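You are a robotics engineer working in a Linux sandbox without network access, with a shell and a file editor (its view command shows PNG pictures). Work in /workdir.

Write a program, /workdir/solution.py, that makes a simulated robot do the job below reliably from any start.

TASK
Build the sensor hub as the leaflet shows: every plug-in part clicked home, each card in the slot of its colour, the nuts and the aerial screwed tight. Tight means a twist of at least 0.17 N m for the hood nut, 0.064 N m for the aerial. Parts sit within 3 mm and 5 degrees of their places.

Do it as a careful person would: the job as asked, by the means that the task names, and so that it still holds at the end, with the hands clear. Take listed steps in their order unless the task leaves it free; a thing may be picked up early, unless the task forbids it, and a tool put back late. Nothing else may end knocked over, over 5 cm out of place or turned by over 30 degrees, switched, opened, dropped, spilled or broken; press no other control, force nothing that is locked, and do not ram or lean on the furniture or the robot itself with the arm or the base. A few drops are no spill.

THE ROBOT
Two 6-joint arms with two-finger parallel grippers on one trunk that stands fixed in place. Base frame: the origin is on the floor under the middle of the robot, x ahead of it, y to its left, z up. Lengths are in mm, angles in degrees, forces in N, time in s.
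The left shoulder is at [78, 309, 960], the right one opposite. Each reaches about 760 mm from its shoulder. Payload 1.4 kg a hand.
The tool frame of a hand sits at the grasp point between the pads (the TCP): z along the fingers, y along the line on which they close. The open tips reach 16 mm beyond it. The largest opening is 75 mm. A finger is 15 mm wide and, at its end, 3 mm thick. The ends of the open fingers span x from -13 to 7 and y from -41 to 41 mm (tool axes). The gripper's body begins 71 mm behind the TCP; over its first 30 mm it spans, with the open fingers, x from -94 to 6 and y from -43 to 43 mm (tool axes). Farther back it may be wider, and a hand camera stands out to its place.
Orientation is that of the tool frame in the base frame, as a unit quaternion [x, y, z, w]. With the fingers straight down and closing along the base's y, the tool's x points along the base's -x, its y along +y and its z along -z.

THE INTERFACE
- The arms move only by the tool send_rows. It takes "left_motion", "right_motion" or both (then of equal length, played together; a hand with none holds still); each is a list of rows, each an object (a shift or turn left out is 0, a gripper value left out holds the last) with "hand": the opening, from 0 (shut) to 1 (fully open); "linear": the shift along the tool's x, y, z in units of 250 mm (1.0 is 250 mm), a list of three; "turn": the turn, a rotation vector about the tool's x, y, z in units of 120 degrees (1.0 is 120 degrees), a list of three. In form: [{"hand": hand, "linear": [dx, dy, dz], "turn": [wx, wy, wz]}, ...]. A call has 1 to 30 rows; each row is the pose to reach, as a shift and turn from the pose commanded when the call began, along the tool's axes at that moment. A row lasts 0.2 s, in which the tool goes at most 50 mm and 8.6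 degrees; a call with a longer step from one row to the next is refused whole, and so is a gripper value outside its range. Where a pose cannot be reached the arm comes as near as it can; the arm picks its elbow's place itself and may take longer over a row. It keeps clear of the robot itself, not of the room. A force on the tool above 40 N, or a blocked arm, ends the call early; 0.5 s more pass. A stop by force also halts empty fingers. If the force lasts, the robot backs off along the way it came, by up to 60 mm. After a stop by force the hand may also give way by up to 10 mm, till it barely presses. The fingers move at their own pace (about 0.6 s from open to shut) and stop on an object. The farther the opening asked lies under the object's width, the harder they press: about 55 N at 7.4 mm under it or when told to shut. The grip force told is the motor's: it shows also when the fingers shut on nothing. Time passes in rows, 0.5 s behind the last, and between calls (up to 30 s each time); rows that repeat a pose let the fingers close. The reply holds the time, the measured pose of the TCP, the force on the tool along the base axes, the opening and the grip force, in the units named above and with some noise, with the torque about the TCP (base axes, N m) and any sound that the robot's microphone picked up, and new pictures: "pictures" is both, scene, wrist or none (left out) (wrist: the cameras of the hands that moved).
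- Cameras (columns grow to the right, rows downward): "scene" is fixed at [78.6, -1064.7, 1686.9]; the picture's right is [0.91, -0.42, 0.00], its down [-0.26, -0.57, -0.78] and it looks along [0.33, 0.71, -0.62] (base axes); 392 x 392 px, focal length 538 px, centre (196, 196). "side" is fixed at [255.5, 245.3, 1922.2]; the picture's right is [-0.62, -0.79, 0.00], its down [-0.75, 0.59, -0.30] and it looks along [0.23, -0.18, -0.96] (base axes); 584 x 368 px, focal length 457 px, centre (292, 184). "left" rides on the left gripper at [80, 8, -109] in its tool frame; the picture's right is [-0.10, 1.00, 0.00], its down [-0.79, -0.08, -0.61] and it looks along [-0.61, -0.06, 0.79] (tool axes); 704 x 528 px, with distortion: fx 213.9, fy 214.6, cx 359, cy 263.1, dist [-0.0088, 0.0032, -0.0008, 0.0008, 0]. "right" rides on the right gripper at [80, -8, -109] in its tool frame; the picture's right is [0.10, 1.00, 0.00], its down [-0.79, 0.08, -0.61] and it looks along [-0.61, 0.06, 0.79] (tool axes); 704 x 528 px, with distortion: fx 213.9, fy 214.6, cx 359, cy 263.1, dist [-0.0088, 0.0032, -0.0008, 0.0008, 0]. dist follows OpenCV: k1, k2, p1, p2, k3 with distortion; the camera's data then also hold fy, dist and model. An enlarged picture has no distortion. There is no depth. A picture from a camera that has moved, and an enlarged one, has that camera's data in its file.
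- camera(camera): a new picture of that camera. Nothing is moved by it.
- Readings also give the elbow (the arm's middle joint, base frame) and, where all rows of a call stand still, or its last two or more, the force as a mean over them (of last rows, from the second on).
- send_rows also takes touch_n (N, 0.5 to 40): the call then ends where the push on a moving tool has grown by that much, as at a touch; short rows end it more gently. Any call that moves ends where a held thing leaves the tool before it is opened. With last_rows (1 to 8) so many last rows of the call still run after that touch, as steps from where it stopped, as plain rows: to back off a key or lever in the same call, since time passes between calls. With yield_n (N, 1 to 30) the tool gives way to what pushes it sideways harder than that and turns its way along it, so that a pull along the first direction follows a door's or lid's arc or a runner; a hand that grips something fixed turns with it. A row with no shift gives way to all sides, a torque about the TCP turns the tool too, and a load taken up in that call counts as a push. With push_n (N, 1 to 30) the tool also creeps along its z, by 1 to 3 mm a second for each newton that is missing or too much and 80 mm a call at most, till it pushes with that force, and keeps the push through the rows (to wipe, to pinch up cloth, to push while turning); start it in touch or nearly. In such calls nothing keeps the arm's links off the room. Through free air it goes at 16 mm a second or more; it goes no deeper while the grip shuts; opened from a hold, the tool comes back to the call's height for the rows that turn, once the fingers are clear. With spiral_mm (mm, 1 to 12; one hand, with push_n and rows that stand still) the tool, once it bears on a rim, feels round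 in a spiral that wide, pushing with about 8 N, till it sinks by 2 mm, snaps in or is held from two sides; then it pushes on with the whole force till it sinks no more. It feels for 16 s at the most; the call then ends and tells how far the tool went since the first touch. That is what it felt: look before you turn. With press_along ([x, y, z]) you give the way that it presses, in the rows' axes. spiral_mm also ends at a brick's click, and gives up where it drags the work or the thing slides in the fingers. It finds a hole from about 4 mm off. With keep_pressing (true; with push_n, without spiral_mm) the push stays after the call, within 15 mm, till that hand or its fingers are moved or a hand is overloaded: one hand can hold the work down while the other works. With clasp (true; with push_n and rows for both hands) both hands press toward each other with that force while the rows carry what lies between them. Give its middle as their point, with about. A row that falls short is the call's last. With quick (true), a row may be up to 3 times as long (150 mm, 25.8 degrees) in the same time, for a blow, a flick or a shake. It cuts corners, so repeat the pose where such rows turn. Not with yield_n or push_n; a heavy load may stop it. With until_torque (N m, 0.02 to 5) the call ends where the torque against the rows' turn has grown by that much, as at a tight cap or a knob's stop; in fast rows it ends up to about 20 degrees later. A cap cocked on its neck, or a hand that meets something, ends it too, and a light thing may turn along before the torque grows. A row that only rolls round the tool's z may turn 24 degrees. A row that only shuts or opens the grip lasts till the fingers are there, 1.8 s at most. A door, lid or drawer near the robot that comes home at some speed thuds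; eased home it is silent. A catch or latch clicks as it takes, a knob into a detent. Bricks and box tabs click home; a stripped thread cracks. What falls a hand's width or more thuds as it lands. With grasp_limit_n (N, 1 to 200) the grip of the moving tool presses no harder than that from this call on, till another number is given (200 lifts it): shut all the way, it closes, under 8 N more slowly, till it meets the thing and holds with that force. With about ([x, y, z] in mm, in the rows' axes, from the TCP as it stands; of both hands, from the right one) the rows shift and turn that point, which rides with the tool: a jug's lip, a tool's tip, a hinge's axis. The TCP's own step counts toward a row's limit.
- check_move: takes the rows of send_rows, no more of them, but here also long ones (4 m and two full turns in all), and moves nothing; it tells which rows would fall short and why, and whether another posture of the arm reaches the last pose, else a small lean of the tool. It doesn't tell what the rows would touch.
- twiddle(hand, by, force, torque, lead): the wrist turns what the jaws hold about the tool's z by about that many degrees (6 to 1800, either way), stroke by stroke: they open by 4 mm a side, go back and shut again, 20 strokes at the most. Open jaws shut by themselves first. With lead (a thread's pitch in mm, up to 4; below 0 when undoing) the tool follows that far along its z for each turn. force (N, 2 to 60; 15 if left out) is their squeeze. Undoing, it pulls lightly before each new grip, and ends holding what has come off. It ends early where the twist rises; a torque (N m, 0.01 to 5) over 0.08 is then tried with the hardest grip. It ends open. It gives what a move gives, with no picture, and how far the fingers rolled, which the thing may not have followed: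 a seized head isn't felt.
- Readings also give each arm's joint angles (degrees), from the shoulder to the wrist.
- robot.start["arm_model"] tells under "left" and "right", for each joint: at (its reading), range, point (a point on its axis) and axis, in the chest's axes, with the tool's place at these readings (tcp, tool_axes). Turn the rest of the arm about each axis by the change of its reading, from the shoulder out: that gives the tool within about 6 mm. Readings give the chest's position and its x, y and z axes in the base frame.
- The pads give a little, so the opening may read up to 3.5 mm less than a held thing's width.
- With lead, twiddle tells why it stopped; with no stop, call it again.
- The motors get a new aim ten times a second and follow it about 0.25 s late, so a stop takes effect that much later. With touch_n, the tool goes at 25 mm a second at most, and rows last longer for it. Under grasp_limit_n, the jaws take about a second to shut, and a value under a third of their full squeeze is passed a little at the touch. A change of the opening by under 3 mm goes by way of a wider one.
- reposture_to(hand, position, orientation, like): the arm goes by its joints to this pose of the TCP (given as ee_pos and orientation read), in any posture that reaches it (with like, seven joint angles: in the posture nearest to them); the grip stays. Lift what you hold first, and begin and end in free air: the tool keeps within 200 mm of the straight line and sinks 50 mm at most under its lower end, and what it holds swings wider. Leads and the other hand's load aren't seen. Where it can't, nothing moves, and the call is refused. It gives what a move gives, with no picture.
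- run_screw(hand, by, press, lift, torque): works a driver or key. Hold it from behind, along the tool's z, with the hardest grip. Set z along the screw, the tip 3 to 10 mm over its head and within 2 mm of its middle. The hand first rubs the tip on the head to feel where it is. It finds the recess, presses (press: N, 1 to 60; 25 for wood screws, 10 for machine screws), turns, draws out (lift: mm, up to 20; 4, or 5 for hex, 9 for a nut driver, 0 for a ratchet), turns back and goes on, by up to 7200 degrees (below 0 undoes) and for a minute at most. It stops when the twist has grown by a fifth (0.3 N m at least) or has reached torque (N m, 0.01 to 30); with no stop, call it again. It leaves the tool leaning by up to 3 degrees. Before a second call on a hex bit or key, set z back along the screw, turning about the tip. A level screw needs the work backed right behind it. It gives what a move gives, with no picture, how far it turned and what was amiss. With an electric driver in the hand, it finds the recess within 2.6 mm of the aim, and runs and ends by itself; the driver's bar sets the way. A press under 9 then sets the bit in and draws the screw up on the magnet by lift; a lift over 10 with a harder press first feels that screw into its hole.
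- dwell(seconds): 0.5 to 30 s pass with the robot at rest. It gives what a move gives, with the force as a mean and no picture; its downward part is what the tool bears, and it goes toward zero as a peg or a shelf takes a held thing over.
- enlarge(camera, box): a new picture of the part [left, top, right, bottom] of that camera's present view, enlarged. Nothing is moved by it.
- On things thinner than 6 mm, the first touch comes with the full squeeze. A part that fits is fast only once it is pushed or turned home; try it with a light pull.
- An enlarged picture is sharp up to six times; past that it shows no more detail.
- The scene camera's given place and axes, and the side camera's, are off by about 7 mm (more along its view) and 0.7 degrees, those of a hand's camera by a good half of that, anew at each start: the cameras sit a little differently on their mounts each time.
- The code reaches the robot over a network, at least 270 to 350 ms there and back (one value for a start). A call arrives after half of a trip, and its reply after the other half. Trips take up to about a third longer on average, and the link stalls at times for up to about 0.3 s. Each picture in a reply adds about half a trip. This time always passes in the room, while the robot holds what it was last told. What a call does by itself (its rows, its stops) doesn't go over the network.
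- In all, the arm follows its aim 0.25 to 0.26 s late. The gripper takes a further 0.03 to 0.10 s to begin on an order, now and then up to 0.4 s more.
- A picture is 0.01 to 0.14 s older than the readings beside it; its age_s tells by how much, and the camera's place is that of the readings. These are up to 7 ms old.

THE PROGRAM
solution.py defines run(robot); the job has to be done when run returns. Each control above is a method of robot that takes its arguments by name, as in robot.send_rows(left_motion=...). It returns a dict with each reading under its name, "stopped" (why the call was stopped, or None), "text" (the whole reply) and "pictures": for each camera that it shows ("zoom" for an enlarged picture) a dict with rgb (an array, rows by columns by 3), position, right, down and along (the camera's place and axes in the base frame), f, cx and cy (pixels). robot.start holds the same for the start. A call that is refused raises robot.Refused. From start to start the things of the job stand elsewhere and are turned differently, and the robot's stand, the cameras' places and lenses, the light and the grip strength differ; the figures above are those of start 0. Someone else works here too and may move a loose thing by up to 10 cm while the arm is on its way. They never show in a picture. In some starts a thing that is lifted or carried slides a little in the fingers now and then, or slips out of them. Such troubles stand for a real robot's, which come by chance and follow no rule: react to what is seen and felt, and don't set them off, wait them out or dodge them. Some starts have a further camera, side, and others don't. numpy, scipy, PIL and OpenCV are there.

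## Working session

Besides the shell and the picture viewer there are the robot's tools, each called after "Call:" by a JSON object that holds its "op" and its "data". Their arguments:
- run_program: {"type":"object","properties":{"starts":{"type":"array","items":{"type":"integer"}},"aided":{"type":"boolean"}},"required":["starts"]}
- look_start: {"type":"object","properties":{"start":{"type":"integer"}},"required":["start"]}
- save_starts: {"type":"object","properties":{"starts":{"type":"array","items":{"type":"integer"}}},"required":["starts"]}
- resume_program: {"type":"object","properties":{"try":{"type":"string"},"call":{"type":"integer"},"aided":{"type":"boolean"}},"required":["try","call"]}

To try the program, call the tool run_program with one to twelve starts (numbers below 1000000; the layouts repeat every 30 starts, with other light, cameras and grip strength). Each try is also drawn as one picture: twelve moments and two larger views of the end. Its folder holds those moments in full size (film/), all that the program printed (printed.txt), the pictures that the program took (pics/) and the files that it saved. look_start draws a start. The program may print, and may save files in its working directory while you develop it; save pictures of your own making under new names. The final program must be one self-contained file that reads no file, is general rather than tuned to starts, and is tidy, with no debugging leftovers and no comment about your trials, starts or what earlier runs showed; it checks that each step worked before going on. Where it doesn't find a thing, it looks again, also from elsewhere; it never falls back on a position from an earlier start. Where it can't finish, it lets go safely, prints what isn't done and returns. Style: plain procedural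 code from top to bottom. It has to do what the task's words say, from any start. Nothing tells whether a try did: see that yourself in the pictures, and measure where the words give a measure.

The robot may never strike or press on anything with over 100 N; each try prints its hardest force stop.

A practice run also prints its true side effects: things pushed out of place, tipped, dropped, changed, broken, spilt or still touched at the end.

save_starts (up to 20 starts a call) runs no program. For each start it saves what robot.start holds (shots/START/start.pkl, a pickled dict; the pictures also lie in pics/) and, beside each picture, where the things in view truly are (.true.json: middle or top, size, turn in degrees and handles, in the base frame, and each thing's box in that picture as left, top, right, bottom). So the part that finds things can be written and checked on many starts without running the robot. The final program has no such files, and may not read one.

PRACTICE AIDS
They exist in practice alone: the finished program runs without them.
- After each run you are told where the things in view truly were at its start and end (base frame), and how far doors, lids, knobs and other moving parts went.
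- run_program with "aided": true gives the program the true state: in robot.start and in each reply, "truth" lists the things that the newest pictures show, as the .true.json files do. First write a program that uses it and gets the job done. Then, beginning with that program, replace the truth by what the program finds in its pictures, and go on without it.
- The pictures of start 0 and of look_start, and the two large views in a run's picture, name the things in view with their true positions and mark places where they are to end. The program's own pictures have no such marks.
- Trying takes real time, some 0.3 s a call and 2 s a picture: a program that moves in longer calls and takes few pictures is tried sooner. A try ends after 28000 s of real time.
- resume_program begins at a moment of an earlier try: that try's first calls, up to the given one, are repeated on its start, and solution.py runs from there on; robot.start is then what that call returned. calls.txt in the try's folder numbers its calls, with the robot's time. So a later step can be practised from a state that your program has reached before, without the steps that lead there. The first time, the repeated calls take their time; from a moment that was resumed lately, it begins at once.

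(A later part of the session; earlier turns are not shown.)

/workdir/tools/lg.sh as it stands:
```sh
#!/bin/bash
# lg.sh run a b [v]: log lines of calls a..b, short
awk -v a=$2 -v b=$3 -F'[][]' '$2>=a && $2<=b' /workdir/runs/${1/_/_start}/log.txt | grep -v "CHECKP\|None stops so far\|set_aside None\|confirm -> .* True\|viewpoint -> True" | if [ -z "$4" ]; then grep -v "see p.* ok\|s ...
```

View /workdir/v/a.png

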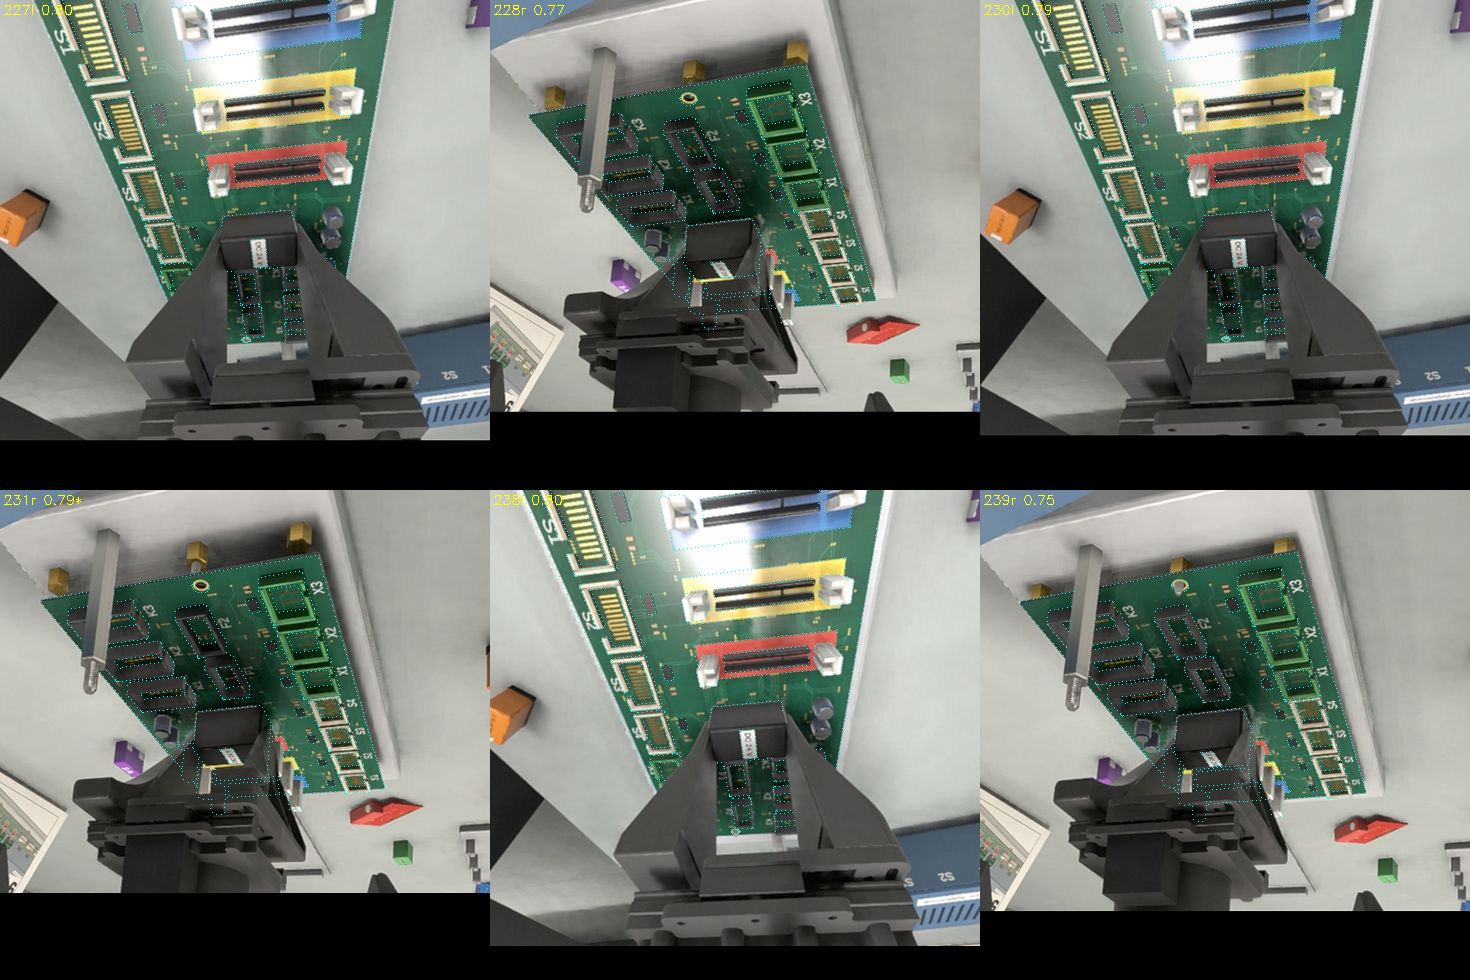

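```bash
cd /workdir; export OMP_NUM_THREADS=1 OPENBLAS_NUM_THREADS=1; W=190 tools/lg.sh 025_181 240 290 v | head -70; python3 tools/hv.py 025_181 board 262 286 160 6
```

```text
[241] t452 do_job -> board DONE=True cpu 95
[241] t452 do_job ===== blue [-95 20]
[241] t452 pick left blue give w56 open72 tilt1 at [362.9 594.9 739.6] y168.7 l80.4 q[-41 49 86 41 91 -53]
[244] see p244 l blue ok sh 0.87 chi 1 srch 6 d [0.2 0.6 -0.3 -0.2 -1.2 0 ] sd [1.9 0.3 1.3 0.7 0.7 0.7] 0.1s
[245] t464 settle -> [0.6 -0.5 0.3] F[-0 -0 1]
[246] see p246 l blue ok sh 0.84 chi 4 srch 52 d [0.4 0.9 -1 0.1 -0.6 -0.1] sd [1.6 0.3 1.3 0.7 0.7 0.7] 0.1s
[248] t468 settle -> [0.9 0.2 1.5] F[3 2 -2]
[249] t470 bear -> [0.4 -0.7 0.1] F[-2 -2 0]
[250] t471 close_on -> True width 54.8 of 56.0
[251] t473 pick -> True width 54.8
[251] t473 hand_over left
[252] see p252 l blue ok sh 0.63 chi 7 srch 70 d [4.1 1.1 -0.8 1.2 -7 0.6] sd [1.3 0.4 1.5 0.7 0.7 0.7] 0.2s
[254] see p254 l blue ok sh 0.52 chi 1 srch 45 d [0.2 0.3 -0.5 0.6 0.4 0.3] sd [1.3 0.4 1.5 0.7 0.7 0.7] 0.2s
[256] see p256 r blue NO sh 0.14 chi -1 srch 49 d [-4.4 -1.2 4.3 3.6 0.1 2.8] sd [9.3 1.4 4.1 4.9 37.1 6.5] 0.2s
[257] t488 settle -> [1.4 -2 0.6] F[-2 -1 -1]
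[258] see p258 r blue NO sh 0.15 chi -1 srch 49 d [-3.9 -0.9 5.8 4.9 0.3 1.7] sd [11.5 1.9 3.7 6.5 42.4 14 ] 0.3s
[260] t491 settle -> [0.7 -0.7 0.6] F[-1 -1 -0]
[261] t493 close_on -> True width 30.9 of 32.0
[263] t496 hand_over -> True
[263] t496 line_up right blue goal [448.8 188.3 767.3] y-98.4 l0.1
[267] see p267 r board ok sh 0.82 chi 3 srch 51 d [-0.5 -0.6 1.2 -0.4 0.4 0 ] sd [0.8 0.4 0.9 0.3 0.3 0.3] 0.5s
[267] see p267 r chassis ok sh 0.92 chi 4 srch 27 d [-0.8 0.9 0.2 -0.3 -0 0.3] sd [1.1 0.5 1 0.2 0.3 0.3] 0.2s
[267] see p267 r blue ok sh 0.64 chi 7 srch 42 d [-1.9 -0.3 0.7 -0.5 6.9 -1 ] sd [1.6 0.3 0.8 0.8 0.9 0.9] 0.1s
[268] see p268 l board ok sh 0.82 chi 4 srch 24 d [1 -2.6 0.3 -0.4 -0.3 -0.4] sd [1 1.5 1.2 0.2 0.2 0.2] 0.6s
[268] see p268 l chassis ok sh 0.76 chi 6 srch 17 d [0.5 -0.9 1 0.3 -0.3 0.1] sd [0.6 1.9 1.5 0.3 0.2 0.2] 0.1s
[268] see p268 l blue NO sh 0.58 chi 34 srch 24 d [0.1 0.6 2.6 3.6 -1.5 -1.3] sd [2.6 6 3.4 0.9 0.8 0.8] 0.1s
[269] t511 settle -> [35.8 -32 5.1] F[-2 -2 10]
[269] t511 line_up -> ['right', 'left'] [25.3 -21.5 -3.1 -3.4 -3.7 0.7] q[47 75 25 51 67 -27]
[270] see p270 r board ok sh 0.74 chi 43 srch 31 d [2.2 -1.8 -2.9 -0.3 -0.4 0.2] sd [0.9 0.3 0.7 0.2 0.2 0.2] 0.6s
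[270] see p270 r chassis ok sh 0.67 chi 16 srch 27 d [-1 -0.4 -1.9 -0.3 -0.3 0.3] sd [1.2 0.5 0.9 0.2 0.3 0.2] 0.2s
[270] see p270 r blue ok sh 0.63 chi 1 srch 30 d [1.9 0.1 1 -0.2 0.6 -0.1] sd [1.7 0.4 0.8 0.7 0.8 0.9] 0.1s
[271] see p271 l board ok sh 0.81 chi 2 srch 18 d [-0.3 -0.9 0.7 -0 0.1 -0 ] sd [1 1.5 1.3 0.2 0.2 0.2] 0.7s
[271] see p271 l chassis ok sh 0.74 chi 3 srch 17 d [-0.2 -0.8 1.2 0.2 -0.2 0.2] sd [0.5 1.9 1.4 0.2 0.2 0.2] 0.2s
[271] see p271 l blue ok sh 0.76 chi 7 srch 23 d [-0 2.5 -1.5 0.1 0.8 1.1] sd [2.8 5.1 3.8 0.9 0.8 0.8] 0.2s
[272] t516 settle -> [29.4 -20.4 4.2] F[-0 -2 12]
[274] t521 bear -> [26.3 -4.7 3.7] F[-2 -0 20]
[274] t521 lower_in -> [21 -15.7 -4.7 -2.7 -2.5 0.1]
[275] see p275 r board ok sh 0.71 chi 35 srch 31 d [1.9 0.9 -2.9 -0.3 -0.3 -0.1] sd [0.9 0.3 0.7 0.2 0.2 0.2] 0.7s
[275] see p275 r chassis ok sh 0.88 chi 14 srch 27 d [-1.7 0.5 -1.3 -0.3 -0.4 0 ] sd [1.2 0.5 0.9 0.2 0.3 0.2] 0.2s
[275] see p275 r blue ok sh 0.63 chi 4 srch 16 d [2.7 0.3 1.2 0.4 -0.7 -0.9] sd [1.7 0.4 0.8 0.8 0.8 0.9] 0.1s
[276] see p276 l board ok sh 0.79 chi 2 srch 16 d [-0.7 -0.8 0.6 -0 0.1 -0 ] sd [1 1.5 1.3 0.2 0.2 0.2] 0.5s
[276] see p276 l chassis ok sh 0.75 chi 6 srch 15 d [-0.5 -0.7 1 0.2 -0.2 0.2] sd [0.5 1.9 1.4 0.2 0.2 0.2] 0.2s
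[276] see p276 l blue NO sh 0.77 chi 95 srch 17 d [-2.7 1.8 1.1 -0.6 0.8 0.3] sd [3.1 6.4 4.7 1.1 0.9 0.8] 0.2s
[276] t521 has_entered -> blue False [19.6 -16.7 -1.7 -2.3 -2.5 -0.2]
[278] see p278 r board ok sh 0.74 chi 29 srch 26 d [1.7 -1.1 3.1 -0.3 0.1 0.1] sd [0.8 0.3 0.7 0.2 0.2 0.2] 0.6s
[278] see p278 r chassis ok sh 0.57 chi 7 srch 22 d [0.8 -0.1 0.5 0.1 0.2 -0.1] sd [3.4 6 12.4 0.5 5.7 2.6] 0.2s
[278] see p278 r blue ok sh 0.64 chi 2 srch 15 d [2.2 0.4 0.9 0.5 -0.6 -0.2] sd [1.7 0.4 0.8 0.8 0.9 0.9] 0.1s
[279] see p279 l board ok sh 0.81 chi 1 srch 15 d [-0.3 -0.6 0.5 -0 0.1 -0 ] sd [1 1.5 1.3 0.2 0.2 0.2] 0.4s
[279] see p279 l chassis ok sh 0.75 chi 3 srch 14 d [-0.2 -0.8 1.1 0.2 -0.2 0.1] sd [0.5 1.9 1.4 0.2 0.2 0.2] 0.1s
[279] see p279 l blue ok sh 0.73 chi 15 srch 16 d [-0.6 -0.8 -0.8 0.4 -0.6 0.2] sd [2.6 5 3.9 0.8 0.8 0.8] 0.1s
[281] t532 settle -> [28.2 -21.3 4 ] F[1 1 13]
[283] t538 bear -> [25.3 -5 3.6] F[-3 -2 20]
[283] t538 lower_in -> [19.8 -15.7 -5 -2.5 -2.6 0.2]
[284] see p284 r board ok sh 0.72 chi 28 srch 32 d [1.1 1.1 -3.4 -0.1 -0.1 -0 ] sd [0.9 0.3 0.7 0.2 0.2 0.2] 0.6s
[284] see p284 r chassis ok sh 0.82 chi 5 srch 26 d [-2.2 0.1 -0.9 -0.2 -0.2 -0.1] sd [1.3 0.5 0.9 0.2 0.3 0.2] 0.2s
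[284] see p284 r blue ok sh 0.63 chi 4 srch 15 d [2.7 0.5 1.3 0.5 -0.4 -0.1] sd [1.7 0.4 0.7 0.8 0.9 0.9] 0.1s
[285] see p285 l board ok sh 0.81 chi 2 srch 14 d [-0.6 -0.5 0.4 -0 0.1 -0 ] sd [1 1.5 1.3 0.2 0.2 0.2] 0.5s
[285] see p285 l chassis ok sh 0.71 chi 5 srch 14 d [-0.5 -0.5 0.7 0.1 -0.1 0.1] sd [0.5 1.9 1.4 0.2 0.2 0.2] 0.1s
[285] see p285 l blue NO sh 0.77 chi 80 srch 16 d [-1.4 2.1 0.9 -1.5 0.9 0.3] sd [3.1 6.4 4.5 1 0.9 0.9] 0.2s
[285] t538 has_entered -> blue False [18.6 -16.6 -1.9 -2.3 -2.6 0.2]
[287] see p287 r board NO sh 0.75 chi 66 srch 24 d [0.5 -1.9 2.2 -0.3 -0 0.2] sd [0.8 0.3 0.7 0.2 0.2 0.2] 0.5s
[287] see p287 r chassis NO sh 0.54 chi -1 srch 23 d [0.3 -0.7 -0.9 0.8 -0.5 0 ] sd [1.3 0.7 1.5 0.2 0.6 0.3] 0.2s
[287] see p287 r blue ok sh 0.59 chi 3 srch 14 d [2.3 0.3 1 0.2 -0.4 0.5] sd [1.7 0.4 0.7 0.8 0.9 0.9] 0.2s
[288] see p288 l board ok sh 0.81 chi 2 srch 13 d [-0.2 -0.7 0.3 -0.1 0.1 -0 ] sd [1 1.5 1.3 0.2 0.2 0.2] 0.6s
[288] see p288 l chassis ok sh 0.72 chi 2 srch 13 d [-0.1 -0.8 0.6 0.1 -0.1 -0 ] sd [0.5 1.9 1.4 0.2 0.2 0.2] 0.2s
[288] see p288 l blue ok sh 0.71 chi 2 srch 16 d [-0.2 0.5 -0.2 1.1 -0.6 -0.2] sd [2.6 5.2 4.1 0.8 0.8 0.8] 0.3s
[290] t549 settle -> [24.5 -19.1 3.5] F[-4 -3 13]
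```

View /workdir/v/a.png

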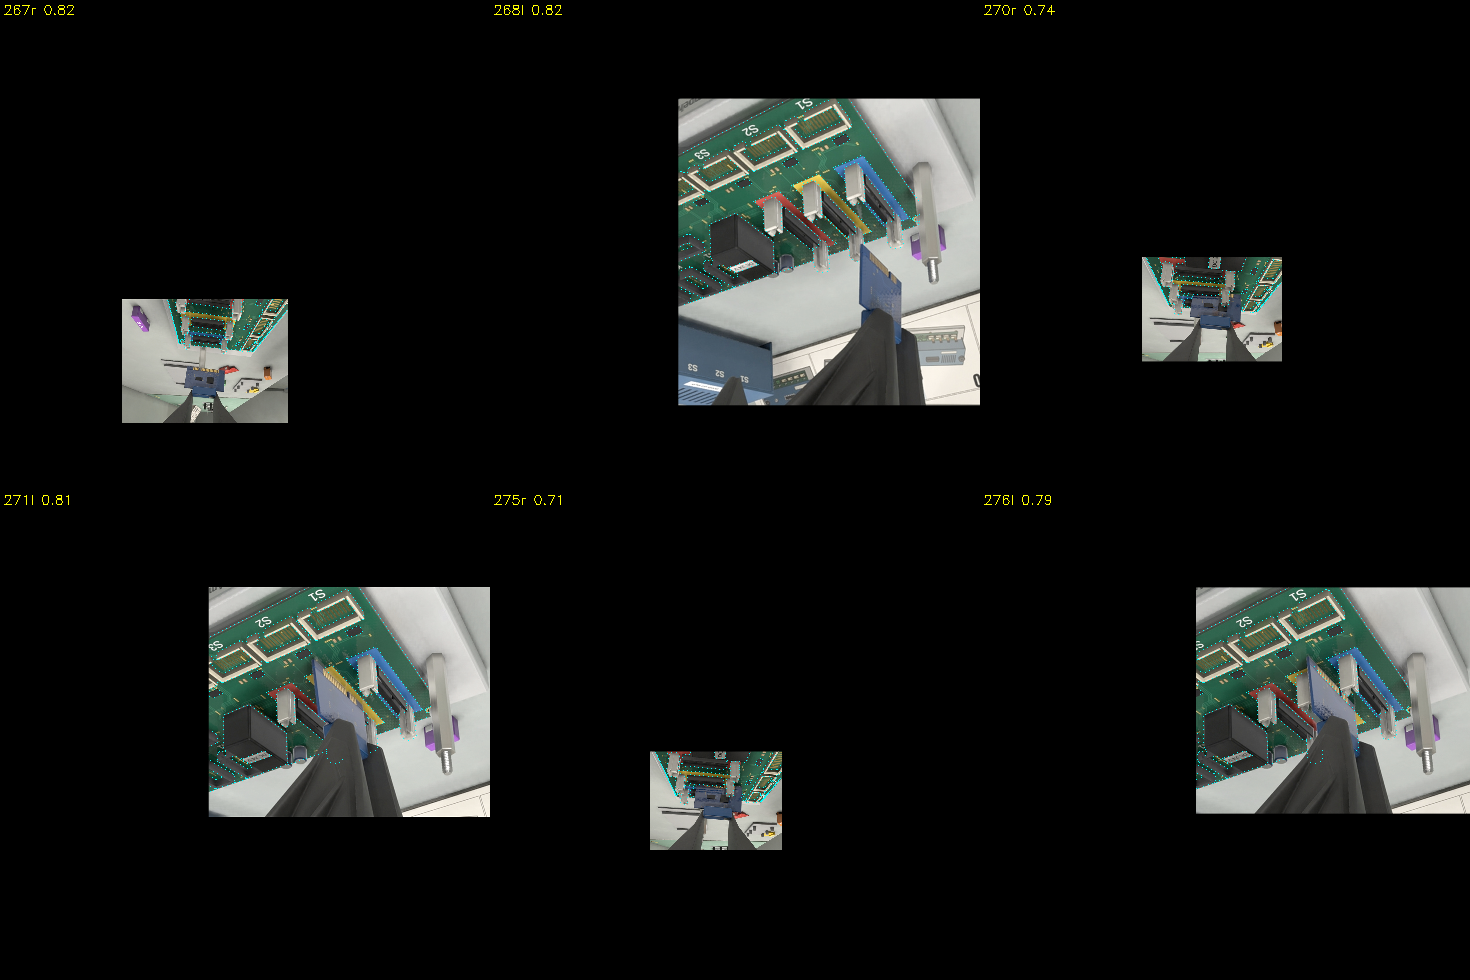

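```bash
cd /workdir; cat src/b_arm.py src/h_plan.py
```

```text
# ---------------------------------------------------------------- kinematics

LOWEST = vec(-148, -88, 30, -88, 2, -118)
HIGHEST = vec(173, 118, 175, 88, 178, 118)
STIFFNESS = vec(80, 80, 80, 20, 10, 10)


def shoulder(hand):
    return shift(60, 300 * SIDE[hand], 960)


def chain(hand, q):
    """The tool's pose seen from the shoulder."""
    s = SIDE[hand]
    return (turn(0, 0, -s * q[0]) @ shift(20, 0, 0) @ turn(0, q[1], 0) @ shift(0, 0, 264)
            @ turn(0, q[2] - 90, 0) @ shift(245, 0, 60) @ turn(0, q[3], 0) @ shift(74, 0, 0)
            @ turn(0, 0, s * (q[4] - 90)) @ turn(-s * q[5], 0, 0) @ turn(0, 90, 0) @ shift(44, 0, 166.3))


def unchain(hand, pose):
    """The joint angles for tool poses seen from the shoulder. Out of reach, the elbow comes out straight."""
    x, y, z, place = (pose[..., :3, i] for i in range(4))
    wrist = place - 166.3 * z - 44 * x
    heading = np.arctan2(wrist[..., 1], wrist[..., 0])
    ahead = np.stack([np.cos(heading), np.sin(heading), 0 * heading], -1)
    aside = np.stack([-np.sin(heading), np.cos(heading), 0 * heading], -1)
    swing = np.arcsin(np.clip((z * aside).sum(-1), -1, 1))
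    pitch = np.arctan2(-z[..., 2], (z * ahead).sum(-1))
    roll = np.arctan2((x * aside).sum(-1), (y * aside).sum(-1))
    out = (wrist * ahead).sum(-1) - 20 - 74 * np.cos(pitch)
    up = wrist[..., 2] + 74 * np.sin(pitch)
    upper, fore = 264, np.hypot(245, 60)
    bend = np.arccos(np.clip((out ** 2 + up ** 2 - upper ** 2 - fore ** 2) / (2 * upper * fore), -1, 1))
    lift = np.arctan2(out, up) - np.arctan2(fore * np.sin(bend), upper + fore * np.cos(bend))
    elbow, s = bend + np.arctan2(60, 245), SIDE[hand]
    return np.degrees(np.stack([-s * heading, lift, elbow, pitch - lift - elbow + np.pi / 2,
                                s * swing + np.pi / 2, -s * roll], -1))


def leeway(q):
    return np.minimum(q - LOWEST, HIGHEST - q).min(-1)


def mount(hand):
    """The hand camera's given pose in the tool frame."""
    s = SIDE[hand]
    right, along = vec(-0.0978 * s, 0.9952, 0), vec(-0.6093, -0.0599 * s, 0.7907)
    return frame(vec(80, 8 * s, -109.1), np.stack([right, np.cross(along, right), along], 1))


# ---------------------------------------------------------------- ways through free space

PARKED = {hand: shift(250, 520 * s, 1000) @ pointing(40 * s, 10) for hand, s in SIDE.items()}
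GRIPPERS = {}
BULGES = np.array([(x, side * y, z) for x, y, z in ((-140, 36, -205), (-140, 36, -132), (-96, 62, -80), (96, 24, -110)) for side in (-1, 1)])


def gripper(opening):
    key = round(opening)
    if key not in GRIPPERS:
        GRIPPERS[key] = finger_shape(key) + WRIST
    return GRIPPERS[key]


def obstacles(*skipped):
    return np.concatenate([np.zeros((0, 3))] + [apply(pose_of(thing), SKINS[thing['kind']]) for thing in known(*skipped) if not thing['hand']])


def clearance(bodies, pose, cloud, enough=20.0):
    """How far convex bodies at a pose stay from a cloud of points and from the table, which the fingertips may touch."""
    corners = [apply(pose, body['points']) for body in bodies]
    low, high = np.min([c.min(0) for c in corners], 0), np.max([c.max(0) for c in corners], 0)
    gap = min(enough, *(c[:, 2].min() - TABLE + 3 * (body['points'][0, 2] > 0) for c, body in zip(corners, bodies)))
    near = cloud[cloud[:, 2] > low[2] - enough]
    near = near[((near > low - enough) & (near < high + enough)).all(1)]
    for body, points in zip(bodies, corners):
        close = near[((near > points.min(0) - gap) & (near < points.max(0) + gap)).all(1)]
        if len(close):
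            gap = min(gap, (apply(inv(pose), close) @ body['planes'][:, :3].T + body['planes'][:, 3]).max(1).min())
    return gap


def load_of(hand):
    """The gripper's bodies and the box round what it holds."""
    thing, bodies = ARMS[hand]['held'], gripper(ARMS[hand]['width'])
    if thing is None:
        return bodies
    corners = CORNERS[thing['kind']]
    return bodies + [solid(apply(own_pose(thing), box(*zip(corners.min(0), corners.max(0)), 'black')['points']), 'black')]


def reach_cost(hand, poses):
    """What it costs to have the tool at poses: more near the joints' limits, near the trunk, and with the arm stretched or folded."""
    q = joints_for(hand, poses)
    spare, elbow, rear = leeway(q), q[..., 2], (poses[..., 0, :3] @ BULGES.T).min(-1) + poses[..., 0, 3]
    cost = sum(np.maximum(0, excess) ** 2 for excess in ((12 - spare) / 8, (np.abs(elbow - 105) - 40) / 30, (185 - rear) / 25, (q[..., 0] - 56) / 8))
    return np.where((spare > 2.5) & (rear > 150) & (q[..., 0] < 68), cost, np.inf)


def raised(pose, height):
    return shift(0, 0, height) @ pose


def approach_cost(hand, poses):
    """What it costs to bring the tool down to poses from above."""
    return np.maximum(reach_cost(hand, poses), reach_cost(hand, raised(poses, 20)))


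def limited(q):
    return np.clip(q, LOWEST + 1, HIGHEST - 1)


def route(hand, goal):
    """A path of joint readings to a tool pose: up, over everything in the way, and down."""
    start, bodies, cloud = tool_pose(hand), load_of(hand), np.concatenate([obstacles(), arm_points(OTHER[hand])])
    far = norm(twist(inv(start) @ goal) * (1, 1, 1, 2, 2, 2)) > 90
    needed = min(15, clearance(bodies, start, cloud) - 1, clearance(bodies, goal, cloud) - 1)
    points, best = np.concatenate([body['points'] for body in bodies]), None
    for height in range(int(TABLE), 1061, 30):
        up, down = ([limited(joints_for(hand, shift(0, 0, z - pose[2, 3]) @ pose))
                     for z in np.linspace(pose[2, 3], max(height, pose[2, 3]), int(max(0, height - pose[2, 3]) / 45 + 1.99))]
                    for pose in (start, goal))
        across = [tool_pose(hand, q) for q in np.linspace(up[-1], down[-1], int(np.abs(up[-1] - down[-1]).max() / 3) + 3)]
        gap = min(apply(pose, points)[:, 2].min() for pose in across) - TABLE - 45 if far else 20
        if gap > 0:
            gap = min(clearance(bodies, pose, cloud) for pose in across) - (15 if far else needed)
        if best is None or gap > best[0]:
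            best = gap, up[1:] + down[::-1]
        if gap >= 0:
            break
    return best[1]


def edge_points(bodies):
    return np.concatenate([np.linspace(body['points'][a], body['points'][b], 7) for body in bodies for a, b, _, _ in body['edges']])


def arm_points(hand, q=None):
    """Points over an arm's gripper and along its links, now or at the joint readings q."""
    q = ARMS[hand]['q'] if q is None else q
    elbow = apply(shoulder(hand) @ turn(0, 0, -SIDE[hand] * q[0]) @ shift(20, 0, 0) @ turn(0, q[1], 0), vec(0, 0, 264))
    links = np.linspace(elbow, apply(tool_pose(hand, q), vec(-80, 0, -166)), 12)
    links = (links[:, None] + 35 * np.vstack([np.eye(3), -np.eye(3)])).reshape(-1, 3)
    return np.concatenate([links, apply(tool_pose(hand, q), edge_points(load_of(hand)))])


def arm_gap(hand, q, other_q=None):
    """How far an arm at the joint readings q stays from the other one."""
    return cKDTree(arm_points(OTHER[hand], other_q)).query(arm_points(hand, q), distance_upper_bound=100)[0].min()


def park(hand):
    if norm(tool_pose(hand)[:3, 3] - PARKED[hand][:3, 3]) > 40:
        travel(hand, PARKED[hand], alone=False)


def travel(hand, goal, opening=None, alone=True):
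    """Goes to a pose through free air. Unless both hands are to work together, the other one makes way first."""
    if alone:
        park(OTHER[hand])
    return any(follow(hand, route(hand, goal), opening=opening) for _ in range(2))


def viewpoint(hand, target, distance, steep=45, heading=None, working=None):
    """A tool pose from which the hand's camera sees a point past its own fingers, the other arm and the things.

    If the other arm is to work at the point, with the joint readings working, the view runs across its camera's."""
    outward = np.degrees(np.arctan2(*(target - shoulder(hand)[:3, 3])[1::-1]))
    options, other_view = [], unit(target - camera_pose(OTHER[hand], working)[:3, 3]) * (working is not None)
    for yaw, tilt, far in itertools.product(outward + np.arange(-90, 91, 15), range(-20, 51, 10), distance * vec(1, 1.25, 1.6, 2.2)):
        pose = shift(*target) @ pointing(yaw, tilt) @ inv(shift(*lens(hand)[:3, 3] + far * vec(-0.31, 0, 0.95)))
        if (reach := reach_cost(hand, pose)) < np.inf:
            options.append((far / distance * 2 + abs(tilt + 18 - steep) / 30 + abs(wrap(yaw - (outward if heading is None else heading))) / 60
                            + reach / 4 + 5 * (other_view @ pose[:3, :3] @ vec(-0.31, 0, 0.95)) ** 4, pose))
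    cloud, other = obstacles(), cKDTree(arm_points(OTHER[hand], working))
    tall = cKDTree(cloud[cloud[:, 2] > target[2] + 20])
    for _, pose in sorted(options, key=first):
        sight = np.linspace((pose @ lens(hand))[:3, 3], target, 60)
        if (other.query(sight[:-int(3600 / distance)])[0].min() > 15 and tall.query(sight)[0].min() > 8
                and clearance(load_of(hand), pose, cloud, 25) > 20
                and all(arm_gap(hand, joints_for(hand, pose), q) > 70 for q in (None, working))):
            return pose
    return None
```

```bash
cd /workdir; cat src/j_grasps.py
```

```text
# ---------------------------------------------------------------- choosing grasps

# The block that the fingers pinch: its middle, length and width, its foot and top, and how low the fingertips go on it.
HOLDS = {'relay': (0, 0, 15, 28, 0, 27, 13), 'fuse': (0, 0, 26, 10, 0, 18, 10), 'flex': (0, 0, 24, 12, 0, 12, 6.8),
         'terminal': (0, 0, 22, 14, 0, 18, 10), 'board': (-3, 8, 22, 39, 0, 24.4, 6), 'hood': (0, 0, 56, 18, LID, LID + 16, LID + 3),
         'nut': (0, 0, 24, 24, 0, 14, 3.5), 'aerial': (0, 0, 15, 15, 0, 28, 7), **{colour: (0, 0, 12, 32, 34, 44, 35) for colour in CARDS}}
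TILTS = (-35, -24, -12, 0, 10, 20, 28, 36, 44, 51, 56, 61, 67)
SCREWED = ('nut', 'aerial')
CHANCE = np.random.default_rng(0)
STAGING = 3.0
MARGIN = 7.0
OPEN_GRIPPER = edge_points(gripper(75))
# The leaflet's steps: the kind of part, the thing it goes on, and its place on that thing.
JOBS = [{'kind': kind, 'base': base, 'pose': shift(*place), 'done': False} for kind, base, place in [
    ('board', 'chassis', (0, 0, PLATE + 10.6)),
    *[(kind, 'board', (x, y, 0)) for kind in CARDS + ('relay', 'fuse') for x, y in PLACES[kind]],
    ('hood', 'chassis', (0, 24, PLATE + 1.8)),
    *[('nut', 'hood', (x, 0, LID)) for x, _ in POSTS],
    *[(kind, 'board', (x, y, 0)) for kind in ('flex', 'terminal') for x, y in PLACES[kind]],
    ('aerial', 'hood', (75, 0, LID + 3))]]


def on_chassis(job):
    """The drawn place of a job's part on the chassis."""
    return job['pose'] if job['base'] == 'chassis' else on_chassis(next(base for base in JOBS if base['kind'] == job['base'])) @ job['pose']


def pinch(x, y, low, heading, tilt):
    """The tool's pose with the fingertips over a point and their lowest corner at a height."""
    corner = 6.5 * np.clip(tilt / 40, -1, 1)
    rise = (6.5 - abs(corner)) * abs(np.sin(np.radians(tilt)))
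    return shift(x, y, low + rise) @ pointing(heading, tilt) @ shift(0.5 - corner, 0, -16)


def grasp(use, pose, width, tilt, cost=0.0, family=None):
    """A way to hold a thing: what it serves for, the tool's pose in the thing's frame, the width pinched, and a cost."""
    return {'use': use, 'pose': pose, 'width': width, 'cost': cost + (tilt / 36) ** 2 + 0.5 * (tilt < 0), 'family': family}


def fitting_grasps(kind):
    """The grasps with which a part can be put in its place."""
    x, y, length, width, _, _, low = HOLDS[kind]
    tilts = (0, 4, 8, 12) if kind in SCREWED else TILTS[1:] if kind in BIG else TILTS[1:-3]
    return [grasp('fit', pinch(x, y, low, heading, tilt), length if heading % 180 else width, tilt,
                  tilt * (kind in SCREWED), (heading % SYMMETRY.get(kind, 360), tilt))
            for heading in range(0, 360, 20 if kind in SCREWED else 90) for tilt in tilts]


def edge_grasps(kind):
    """The grasps across a lying card's side edges, which leave its grip block free for the other hand."""
    return [grasp('give', inv(rest) @ pinch(*apply(rest, vec(0, 0, 23))[:2], TABLE + 0.5, heading, tilt), 56, tilt)
            for rest in resting_poses(kind)[1:3] for heading in (0, 180) for tilt in TILTS[1:-4]]


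def carrying_grasps(kind, pose, step):
    """The grasps from above on a thing in any pose. A rough one is askew, and turns the thing as it closes."""
    x, y, length, width, foot, top, low = HOLDS[kind]
    block = apply(pose, box(span(x, length), span(y, width), (foot, top), 'black')['points'])
    middle, level = apply(pose, vec(x, y, 0.4 * foot + 0.6 * top)), pose[:3, np.argmin(np.abs(pose[2, :3]) + (0.1, 0, 0.2))]
    low = max(TABLE + 1.5, block[:, 2].max() - (4.5 if kind in CARDS else max(top - low, 9)))
    grasps = []
    for angle, tilt in itertools.product(range(0, 360, step), TILTS):
        tool = pinch(*middle[:2], low, np.degrees(np.arctan2(level[1], level[0])) + angle, tilt)
        if kind in SCREWED and lean_of(pose) < 45:
            grasps.append(grasp('rough', inv(pose) @ tool, width, tilt))
        elif (across := np.ptp(block @ tool[:3, 1])) < 62:
            grasps.append(grasp('rough' if angle % 90 else 'carry', inv(pose) @ tool, across, tilt, 0.5 + 4 * (angle % 90 > 0)))
    return grasps


def crowding(opening, pose, cloud, roomy=4.0):
    gap = clearance(gripper(min(opening, 75)), pose, cloud, roomy)
    return 2.5 * (1 - gap / roomy) ** 2 if gap > 0 else np.inf


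def fitting_costs(job, grasps):
    """For each hand and grasp, the cost of finishing a job with it, once the chassis is where it is to go."""
    hub = WORLD.get('goal', pose_of(the('chassis')))
    there = [other for other in JOBS if other['done']] + list(itertools.takewhile(lambda other: other is not job, JOBS))
    cloud = apply(hub, np.concatenate([SKINS['chassis']] + [apply(on_chassis(other), SKINS[other['kind']])
                                                            for other in JOBS if any(other is each for each in there)]))
    if 'goal' not in WORLD:
        cloud = np.concatenate([cloud, obstacles(*[thing for thing in THINGS if thing['home'] or thing['kind'] in ('chassis', job['kind'])])])
    costs, ways = np.full((2, len(grasps)), np.inf), np.zeros((2, len(grasps)))
    for i, each in enumerate(grasps):
        tool = hub @ on_chassis(job) @ each['pose']
        reach = vec(*[approach_cost(hand, tool) for hand in HANDS])
        if each['use'] == 'fit' and reach.min() < np.inf:
            alike = [other['family'] == each['family'] for other in grasps]
            costs[:, alike] = np.minimum(costs[:, alike], (reach + each['cost'] + crowding(each['width'] + 4, tool, cloud, 2.5))[:, None])
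            ways[:, alike] += (reach < 2.5)[:, None]
    if job['kind'] in SCREWED:
        costs += (12 / (ways + 0.01)) ** 2 - 1
    for i, each in enumerate(grasps):
        if each['use'] == 'give':
            for h in (0, 1):
                takers = [j for j in np.argsort(costs[1 - h]) if grasps[j]['use'] == 'fit' and costs[1 - h, j] < np.inf][:4]
                costs[h, i] = min([costs[1 - h, j] + meeting_cost(each['pose'], grasps[j]) for j in takers], default=np.inf)
    return costs


def meeting_cost(giver, taker):
    """How near two grippers come when both are on a card."""
    lifted = shift(0, 0, 2 * TABLE)
    return crowding(taker['width'] + 16, lifted @ taker['pose'], apply(lifted @ giver, OPEN_GRIPPER), 14)


def hemmed_in(thing):
    """Whether the fingertips may not get down beside a card: it rests on something, or they did not before."""
    return place_of(thing)[2] > TABLE + 7 or abs(lean_of(pose_of(thing)) - 81) > 11 or len(thing['failed']) > 0


def picking_costs(thing, grasps):
    """For each hand and grasp, the cost of taking a thing from where it is. Notes how far the fingers should open."""
    pose, cloud = pose_of(thing), obstacles()
    tools = pose @ np.array([each['pose'] for each in grasps])
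    costs = np.array([approach_cost(hand, tools) for hand in HANDS])
    for i, (each, tool) in enumerate(zip(grasps, tools)):
        if costs[:, i].min() < np.inf:
            cost, each['opening'] = np.inf, 75
            for spare in (16, 11, 7):
                if cost > (16 - spare) / 7 and abs(tool[2, 1]) < 0.6:
                    cost, each['opening'] = min((cost, each['opening']), (
                        crowding(each['width'] + spare, tool, cloud, 3) + (16 - spare) / 7, each['width'] + spare))
            costs[:, i] += cost + each['cost'] + 8 * (each['use'] == 'give' and hemmed_in(thing))
            for hand, failed in thing['failed']:
                costs[HANDS.index(hand), i] += 2 * (norm(rotvec(inv(failed) @ each['pose'])) < 15)
    return costs


def movable_for(thing):
    """The small things that could be cleared away to make room for a large one that is still to be picked up."""
    return [other for other in known() if thing['kind'] in BIG and not thing['hand'] and not other['home'] and other['kind'] not in BIG + ('aerial',)]


def spots_for(thing, rests):
    """Poses in which a thing could be put down with room round it, which rest each is, and their costs."""
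    kind, movable = thing['kind'], movable_for(thing)
    taken = footprints([corners_of(other) for other in known(thing, *movable) if not other['hand']] + WORLD['kept'])
    room, parts = distance_from(taken | ~WORLD['bench']), np.array([place_of(other) for other in movable]).reshape(-1, 3)
    radii = vec(*[norm(np.ptp(corners_of(other), axis=0)[:2]) / 2 for other in movable])
    low, high = CORNERS[kind].min(0), CORNERS[kind].max(0)
    lattice = np.array(list(itertools.product(*[np.linspace(a, b, int((b - a) / 25) + 2) for a, b in zip(low, high)])))
    places = GRID[25:125:4, 55:345:4].reshape(-1, 3) * (1, 1, 0)
    places = places[room[cells_of(places)] > 15]
    spots, numbers, costs = [], [], []
    for (number, rest), yaw in itertools.product(enumerate(rests), range(0, 360, 15)):
        turned = turn(0, 0, yaw) @ rest
        gap = room[cells_of(places[:, None] + apply(turned, lattice))].min(1)
        here, gap = places[gap > 8], gap[gap > 8]
        local = apply(inv(turned), parts - here[:, None])
        covered = (np.maximum(low - local, local - high)[..., :2].max(2) < radii + 8).sum(1)
        spots.append(turned + np.pad(here[..., None], ((0, 0), (0, 1), (3, 0))))
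        numbers.append(np.full(len(here), number))
        costs.append((np.maximum(0, (25 if kind in BIG else 40) - gap) / 20) ** 2 + covered
                     + np.linalg.norm((here - place_of(thing))[:, :2], axis=1) / 600)
    spots, numbers, costs = map(np.concatenate, (spots, numbers, costs))
    chosen = np.argsort(costs + 7 * CHANCE.random(len(costs)))[:2000]
    return spots[chosen], numbers[chosen], costs[chosen]


def plan(thing, job, must_move=False):
    """The cheapest way to get a thing to where a job needs it, putting it down up to twice for a new grasp.

    Gives the cost and the first step: a hand, a grasp, and the pose in which to put the thing down, or None."""
    kind, pose = thing['kind'], pose_of(thing)
    grasps = fitting_grasps(kind) + (edge_grasps(kind) if kind in CARDS else [])
    last, now = fitting_costs(job, grasps), picking_costs(thing, grasps)
    h, i = np.unravel_index(np.argmin(now + last), now.shape)
    direct = np.inf if must_move else now[h, i] + last[h, i], HANDS[h], grasps[i], None
    if direct[0] < STAGING + 2 * last.min() + 0.5:
        return direct
    fallen = kind not in CARDS and lean_of(pose) > 45
    rests = resting_poses(kind)[:5 if fallen else 1] if kind not in CARDS else resting_poses(kind)[slice(7, 11) if lean_of(pose) > 140 else slice(1, 3)]
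    others = carrying_grasps(kind, pose, 15)
    costs = picking_costs(thing, others)
    best = np.argsort(costs.min(0))[:60 if fallen else 24]
    later = [each for rest in rests[kind not in SCREWED:] if fallen or kind in SCREWED
             for each in carrying_grasps(kind, rest, 90) if each['cost'] > 1]
    grasps += [others[i] for i in best] + later
    now = np.hstack([now, costs[:, best], np.full((2, len(later)), np.inf)])
    last = np.hstack([last, np.full((2, len(grasps) - last.shape[1]), np.inf)])
    return min(direct, plan_by_table(thing, rests, grasps, now, np.minimum(last, 25) if must_move else last), key=first)


def plan_by_table(thing, rests, grasps, now, last):
    spots, numbers, price = spots_for(thing, rests)
    if not len(spots):
        return np.inf, None, None, None
    tools, own = np.array([each['pose'] for each in grasps]), vec(*[each['cost'] for each in grasps])
    there, cloud, checked = np.full((len(spots), 2, len(grasps)), np.inf, np.float32), obstacles(thing, *movable_for(thing)), set()
    for (number, rest), (i, each) in itertools.product(enumerate(rests), enumerate(grasps)):
        if abs((rest @ tools[i])[2, 1]) < 0.2 and (cost := crowding(each['width'] + 10, rest @ tools[i], cloud[:0], 3)) < np.inf:
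            for h, hand in enumerate(HANDS):
                there[numbers == number, h, i] = cost + approach_cost(hand, spots[numbers == number] @ tools[i])
    for _ in range(250):
        held, stages = last, []
        for _ in range(2):
            onward = (there + own + held).reshape(len(spots), -1)
            via = there + (onward.min(1) + price + STAGING)[:, None, None]
            stages.insert(0, (via, onward, held < last))
            held = np.minimum(last, via.min(0))
        total = now + via.min(0)
        h, i = taken = np.unravel_index(np.argmin(total), total.shape)
        visits = []
        for via, onward, staged in stages:
            spot = np.argmin(via[:, taken[0], taken[1]])
            visits.append((spot, taken[1]))
            taken = np.unravel_index(np.argmin(onward[spot]), last.shape)
            visits.append((spot, taken[1]))
            if not staged[taken]:
                break
        if np.isinf(total[h, i]) or checked >= set(visits):
            return total[h, i], HANDS[h], grasps[i], spots[visits[0][0]]
        for spot, j in set(visits) - checked:
            cost = crowding(grasps[j]['width'] + 14, spots[spot] @ tools[j] @ shift(0, 0, -3), cloud, 6)
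            there[spot, :, j] += cost * (cost > 0.3)
            price[np.linalg.norm((spots - spots[spot])[:, :2, 3], axis=1) < 30] += 0.2 * (cost > 1)
        checked |= set(visits)
    return np.inf, None, None, None
```

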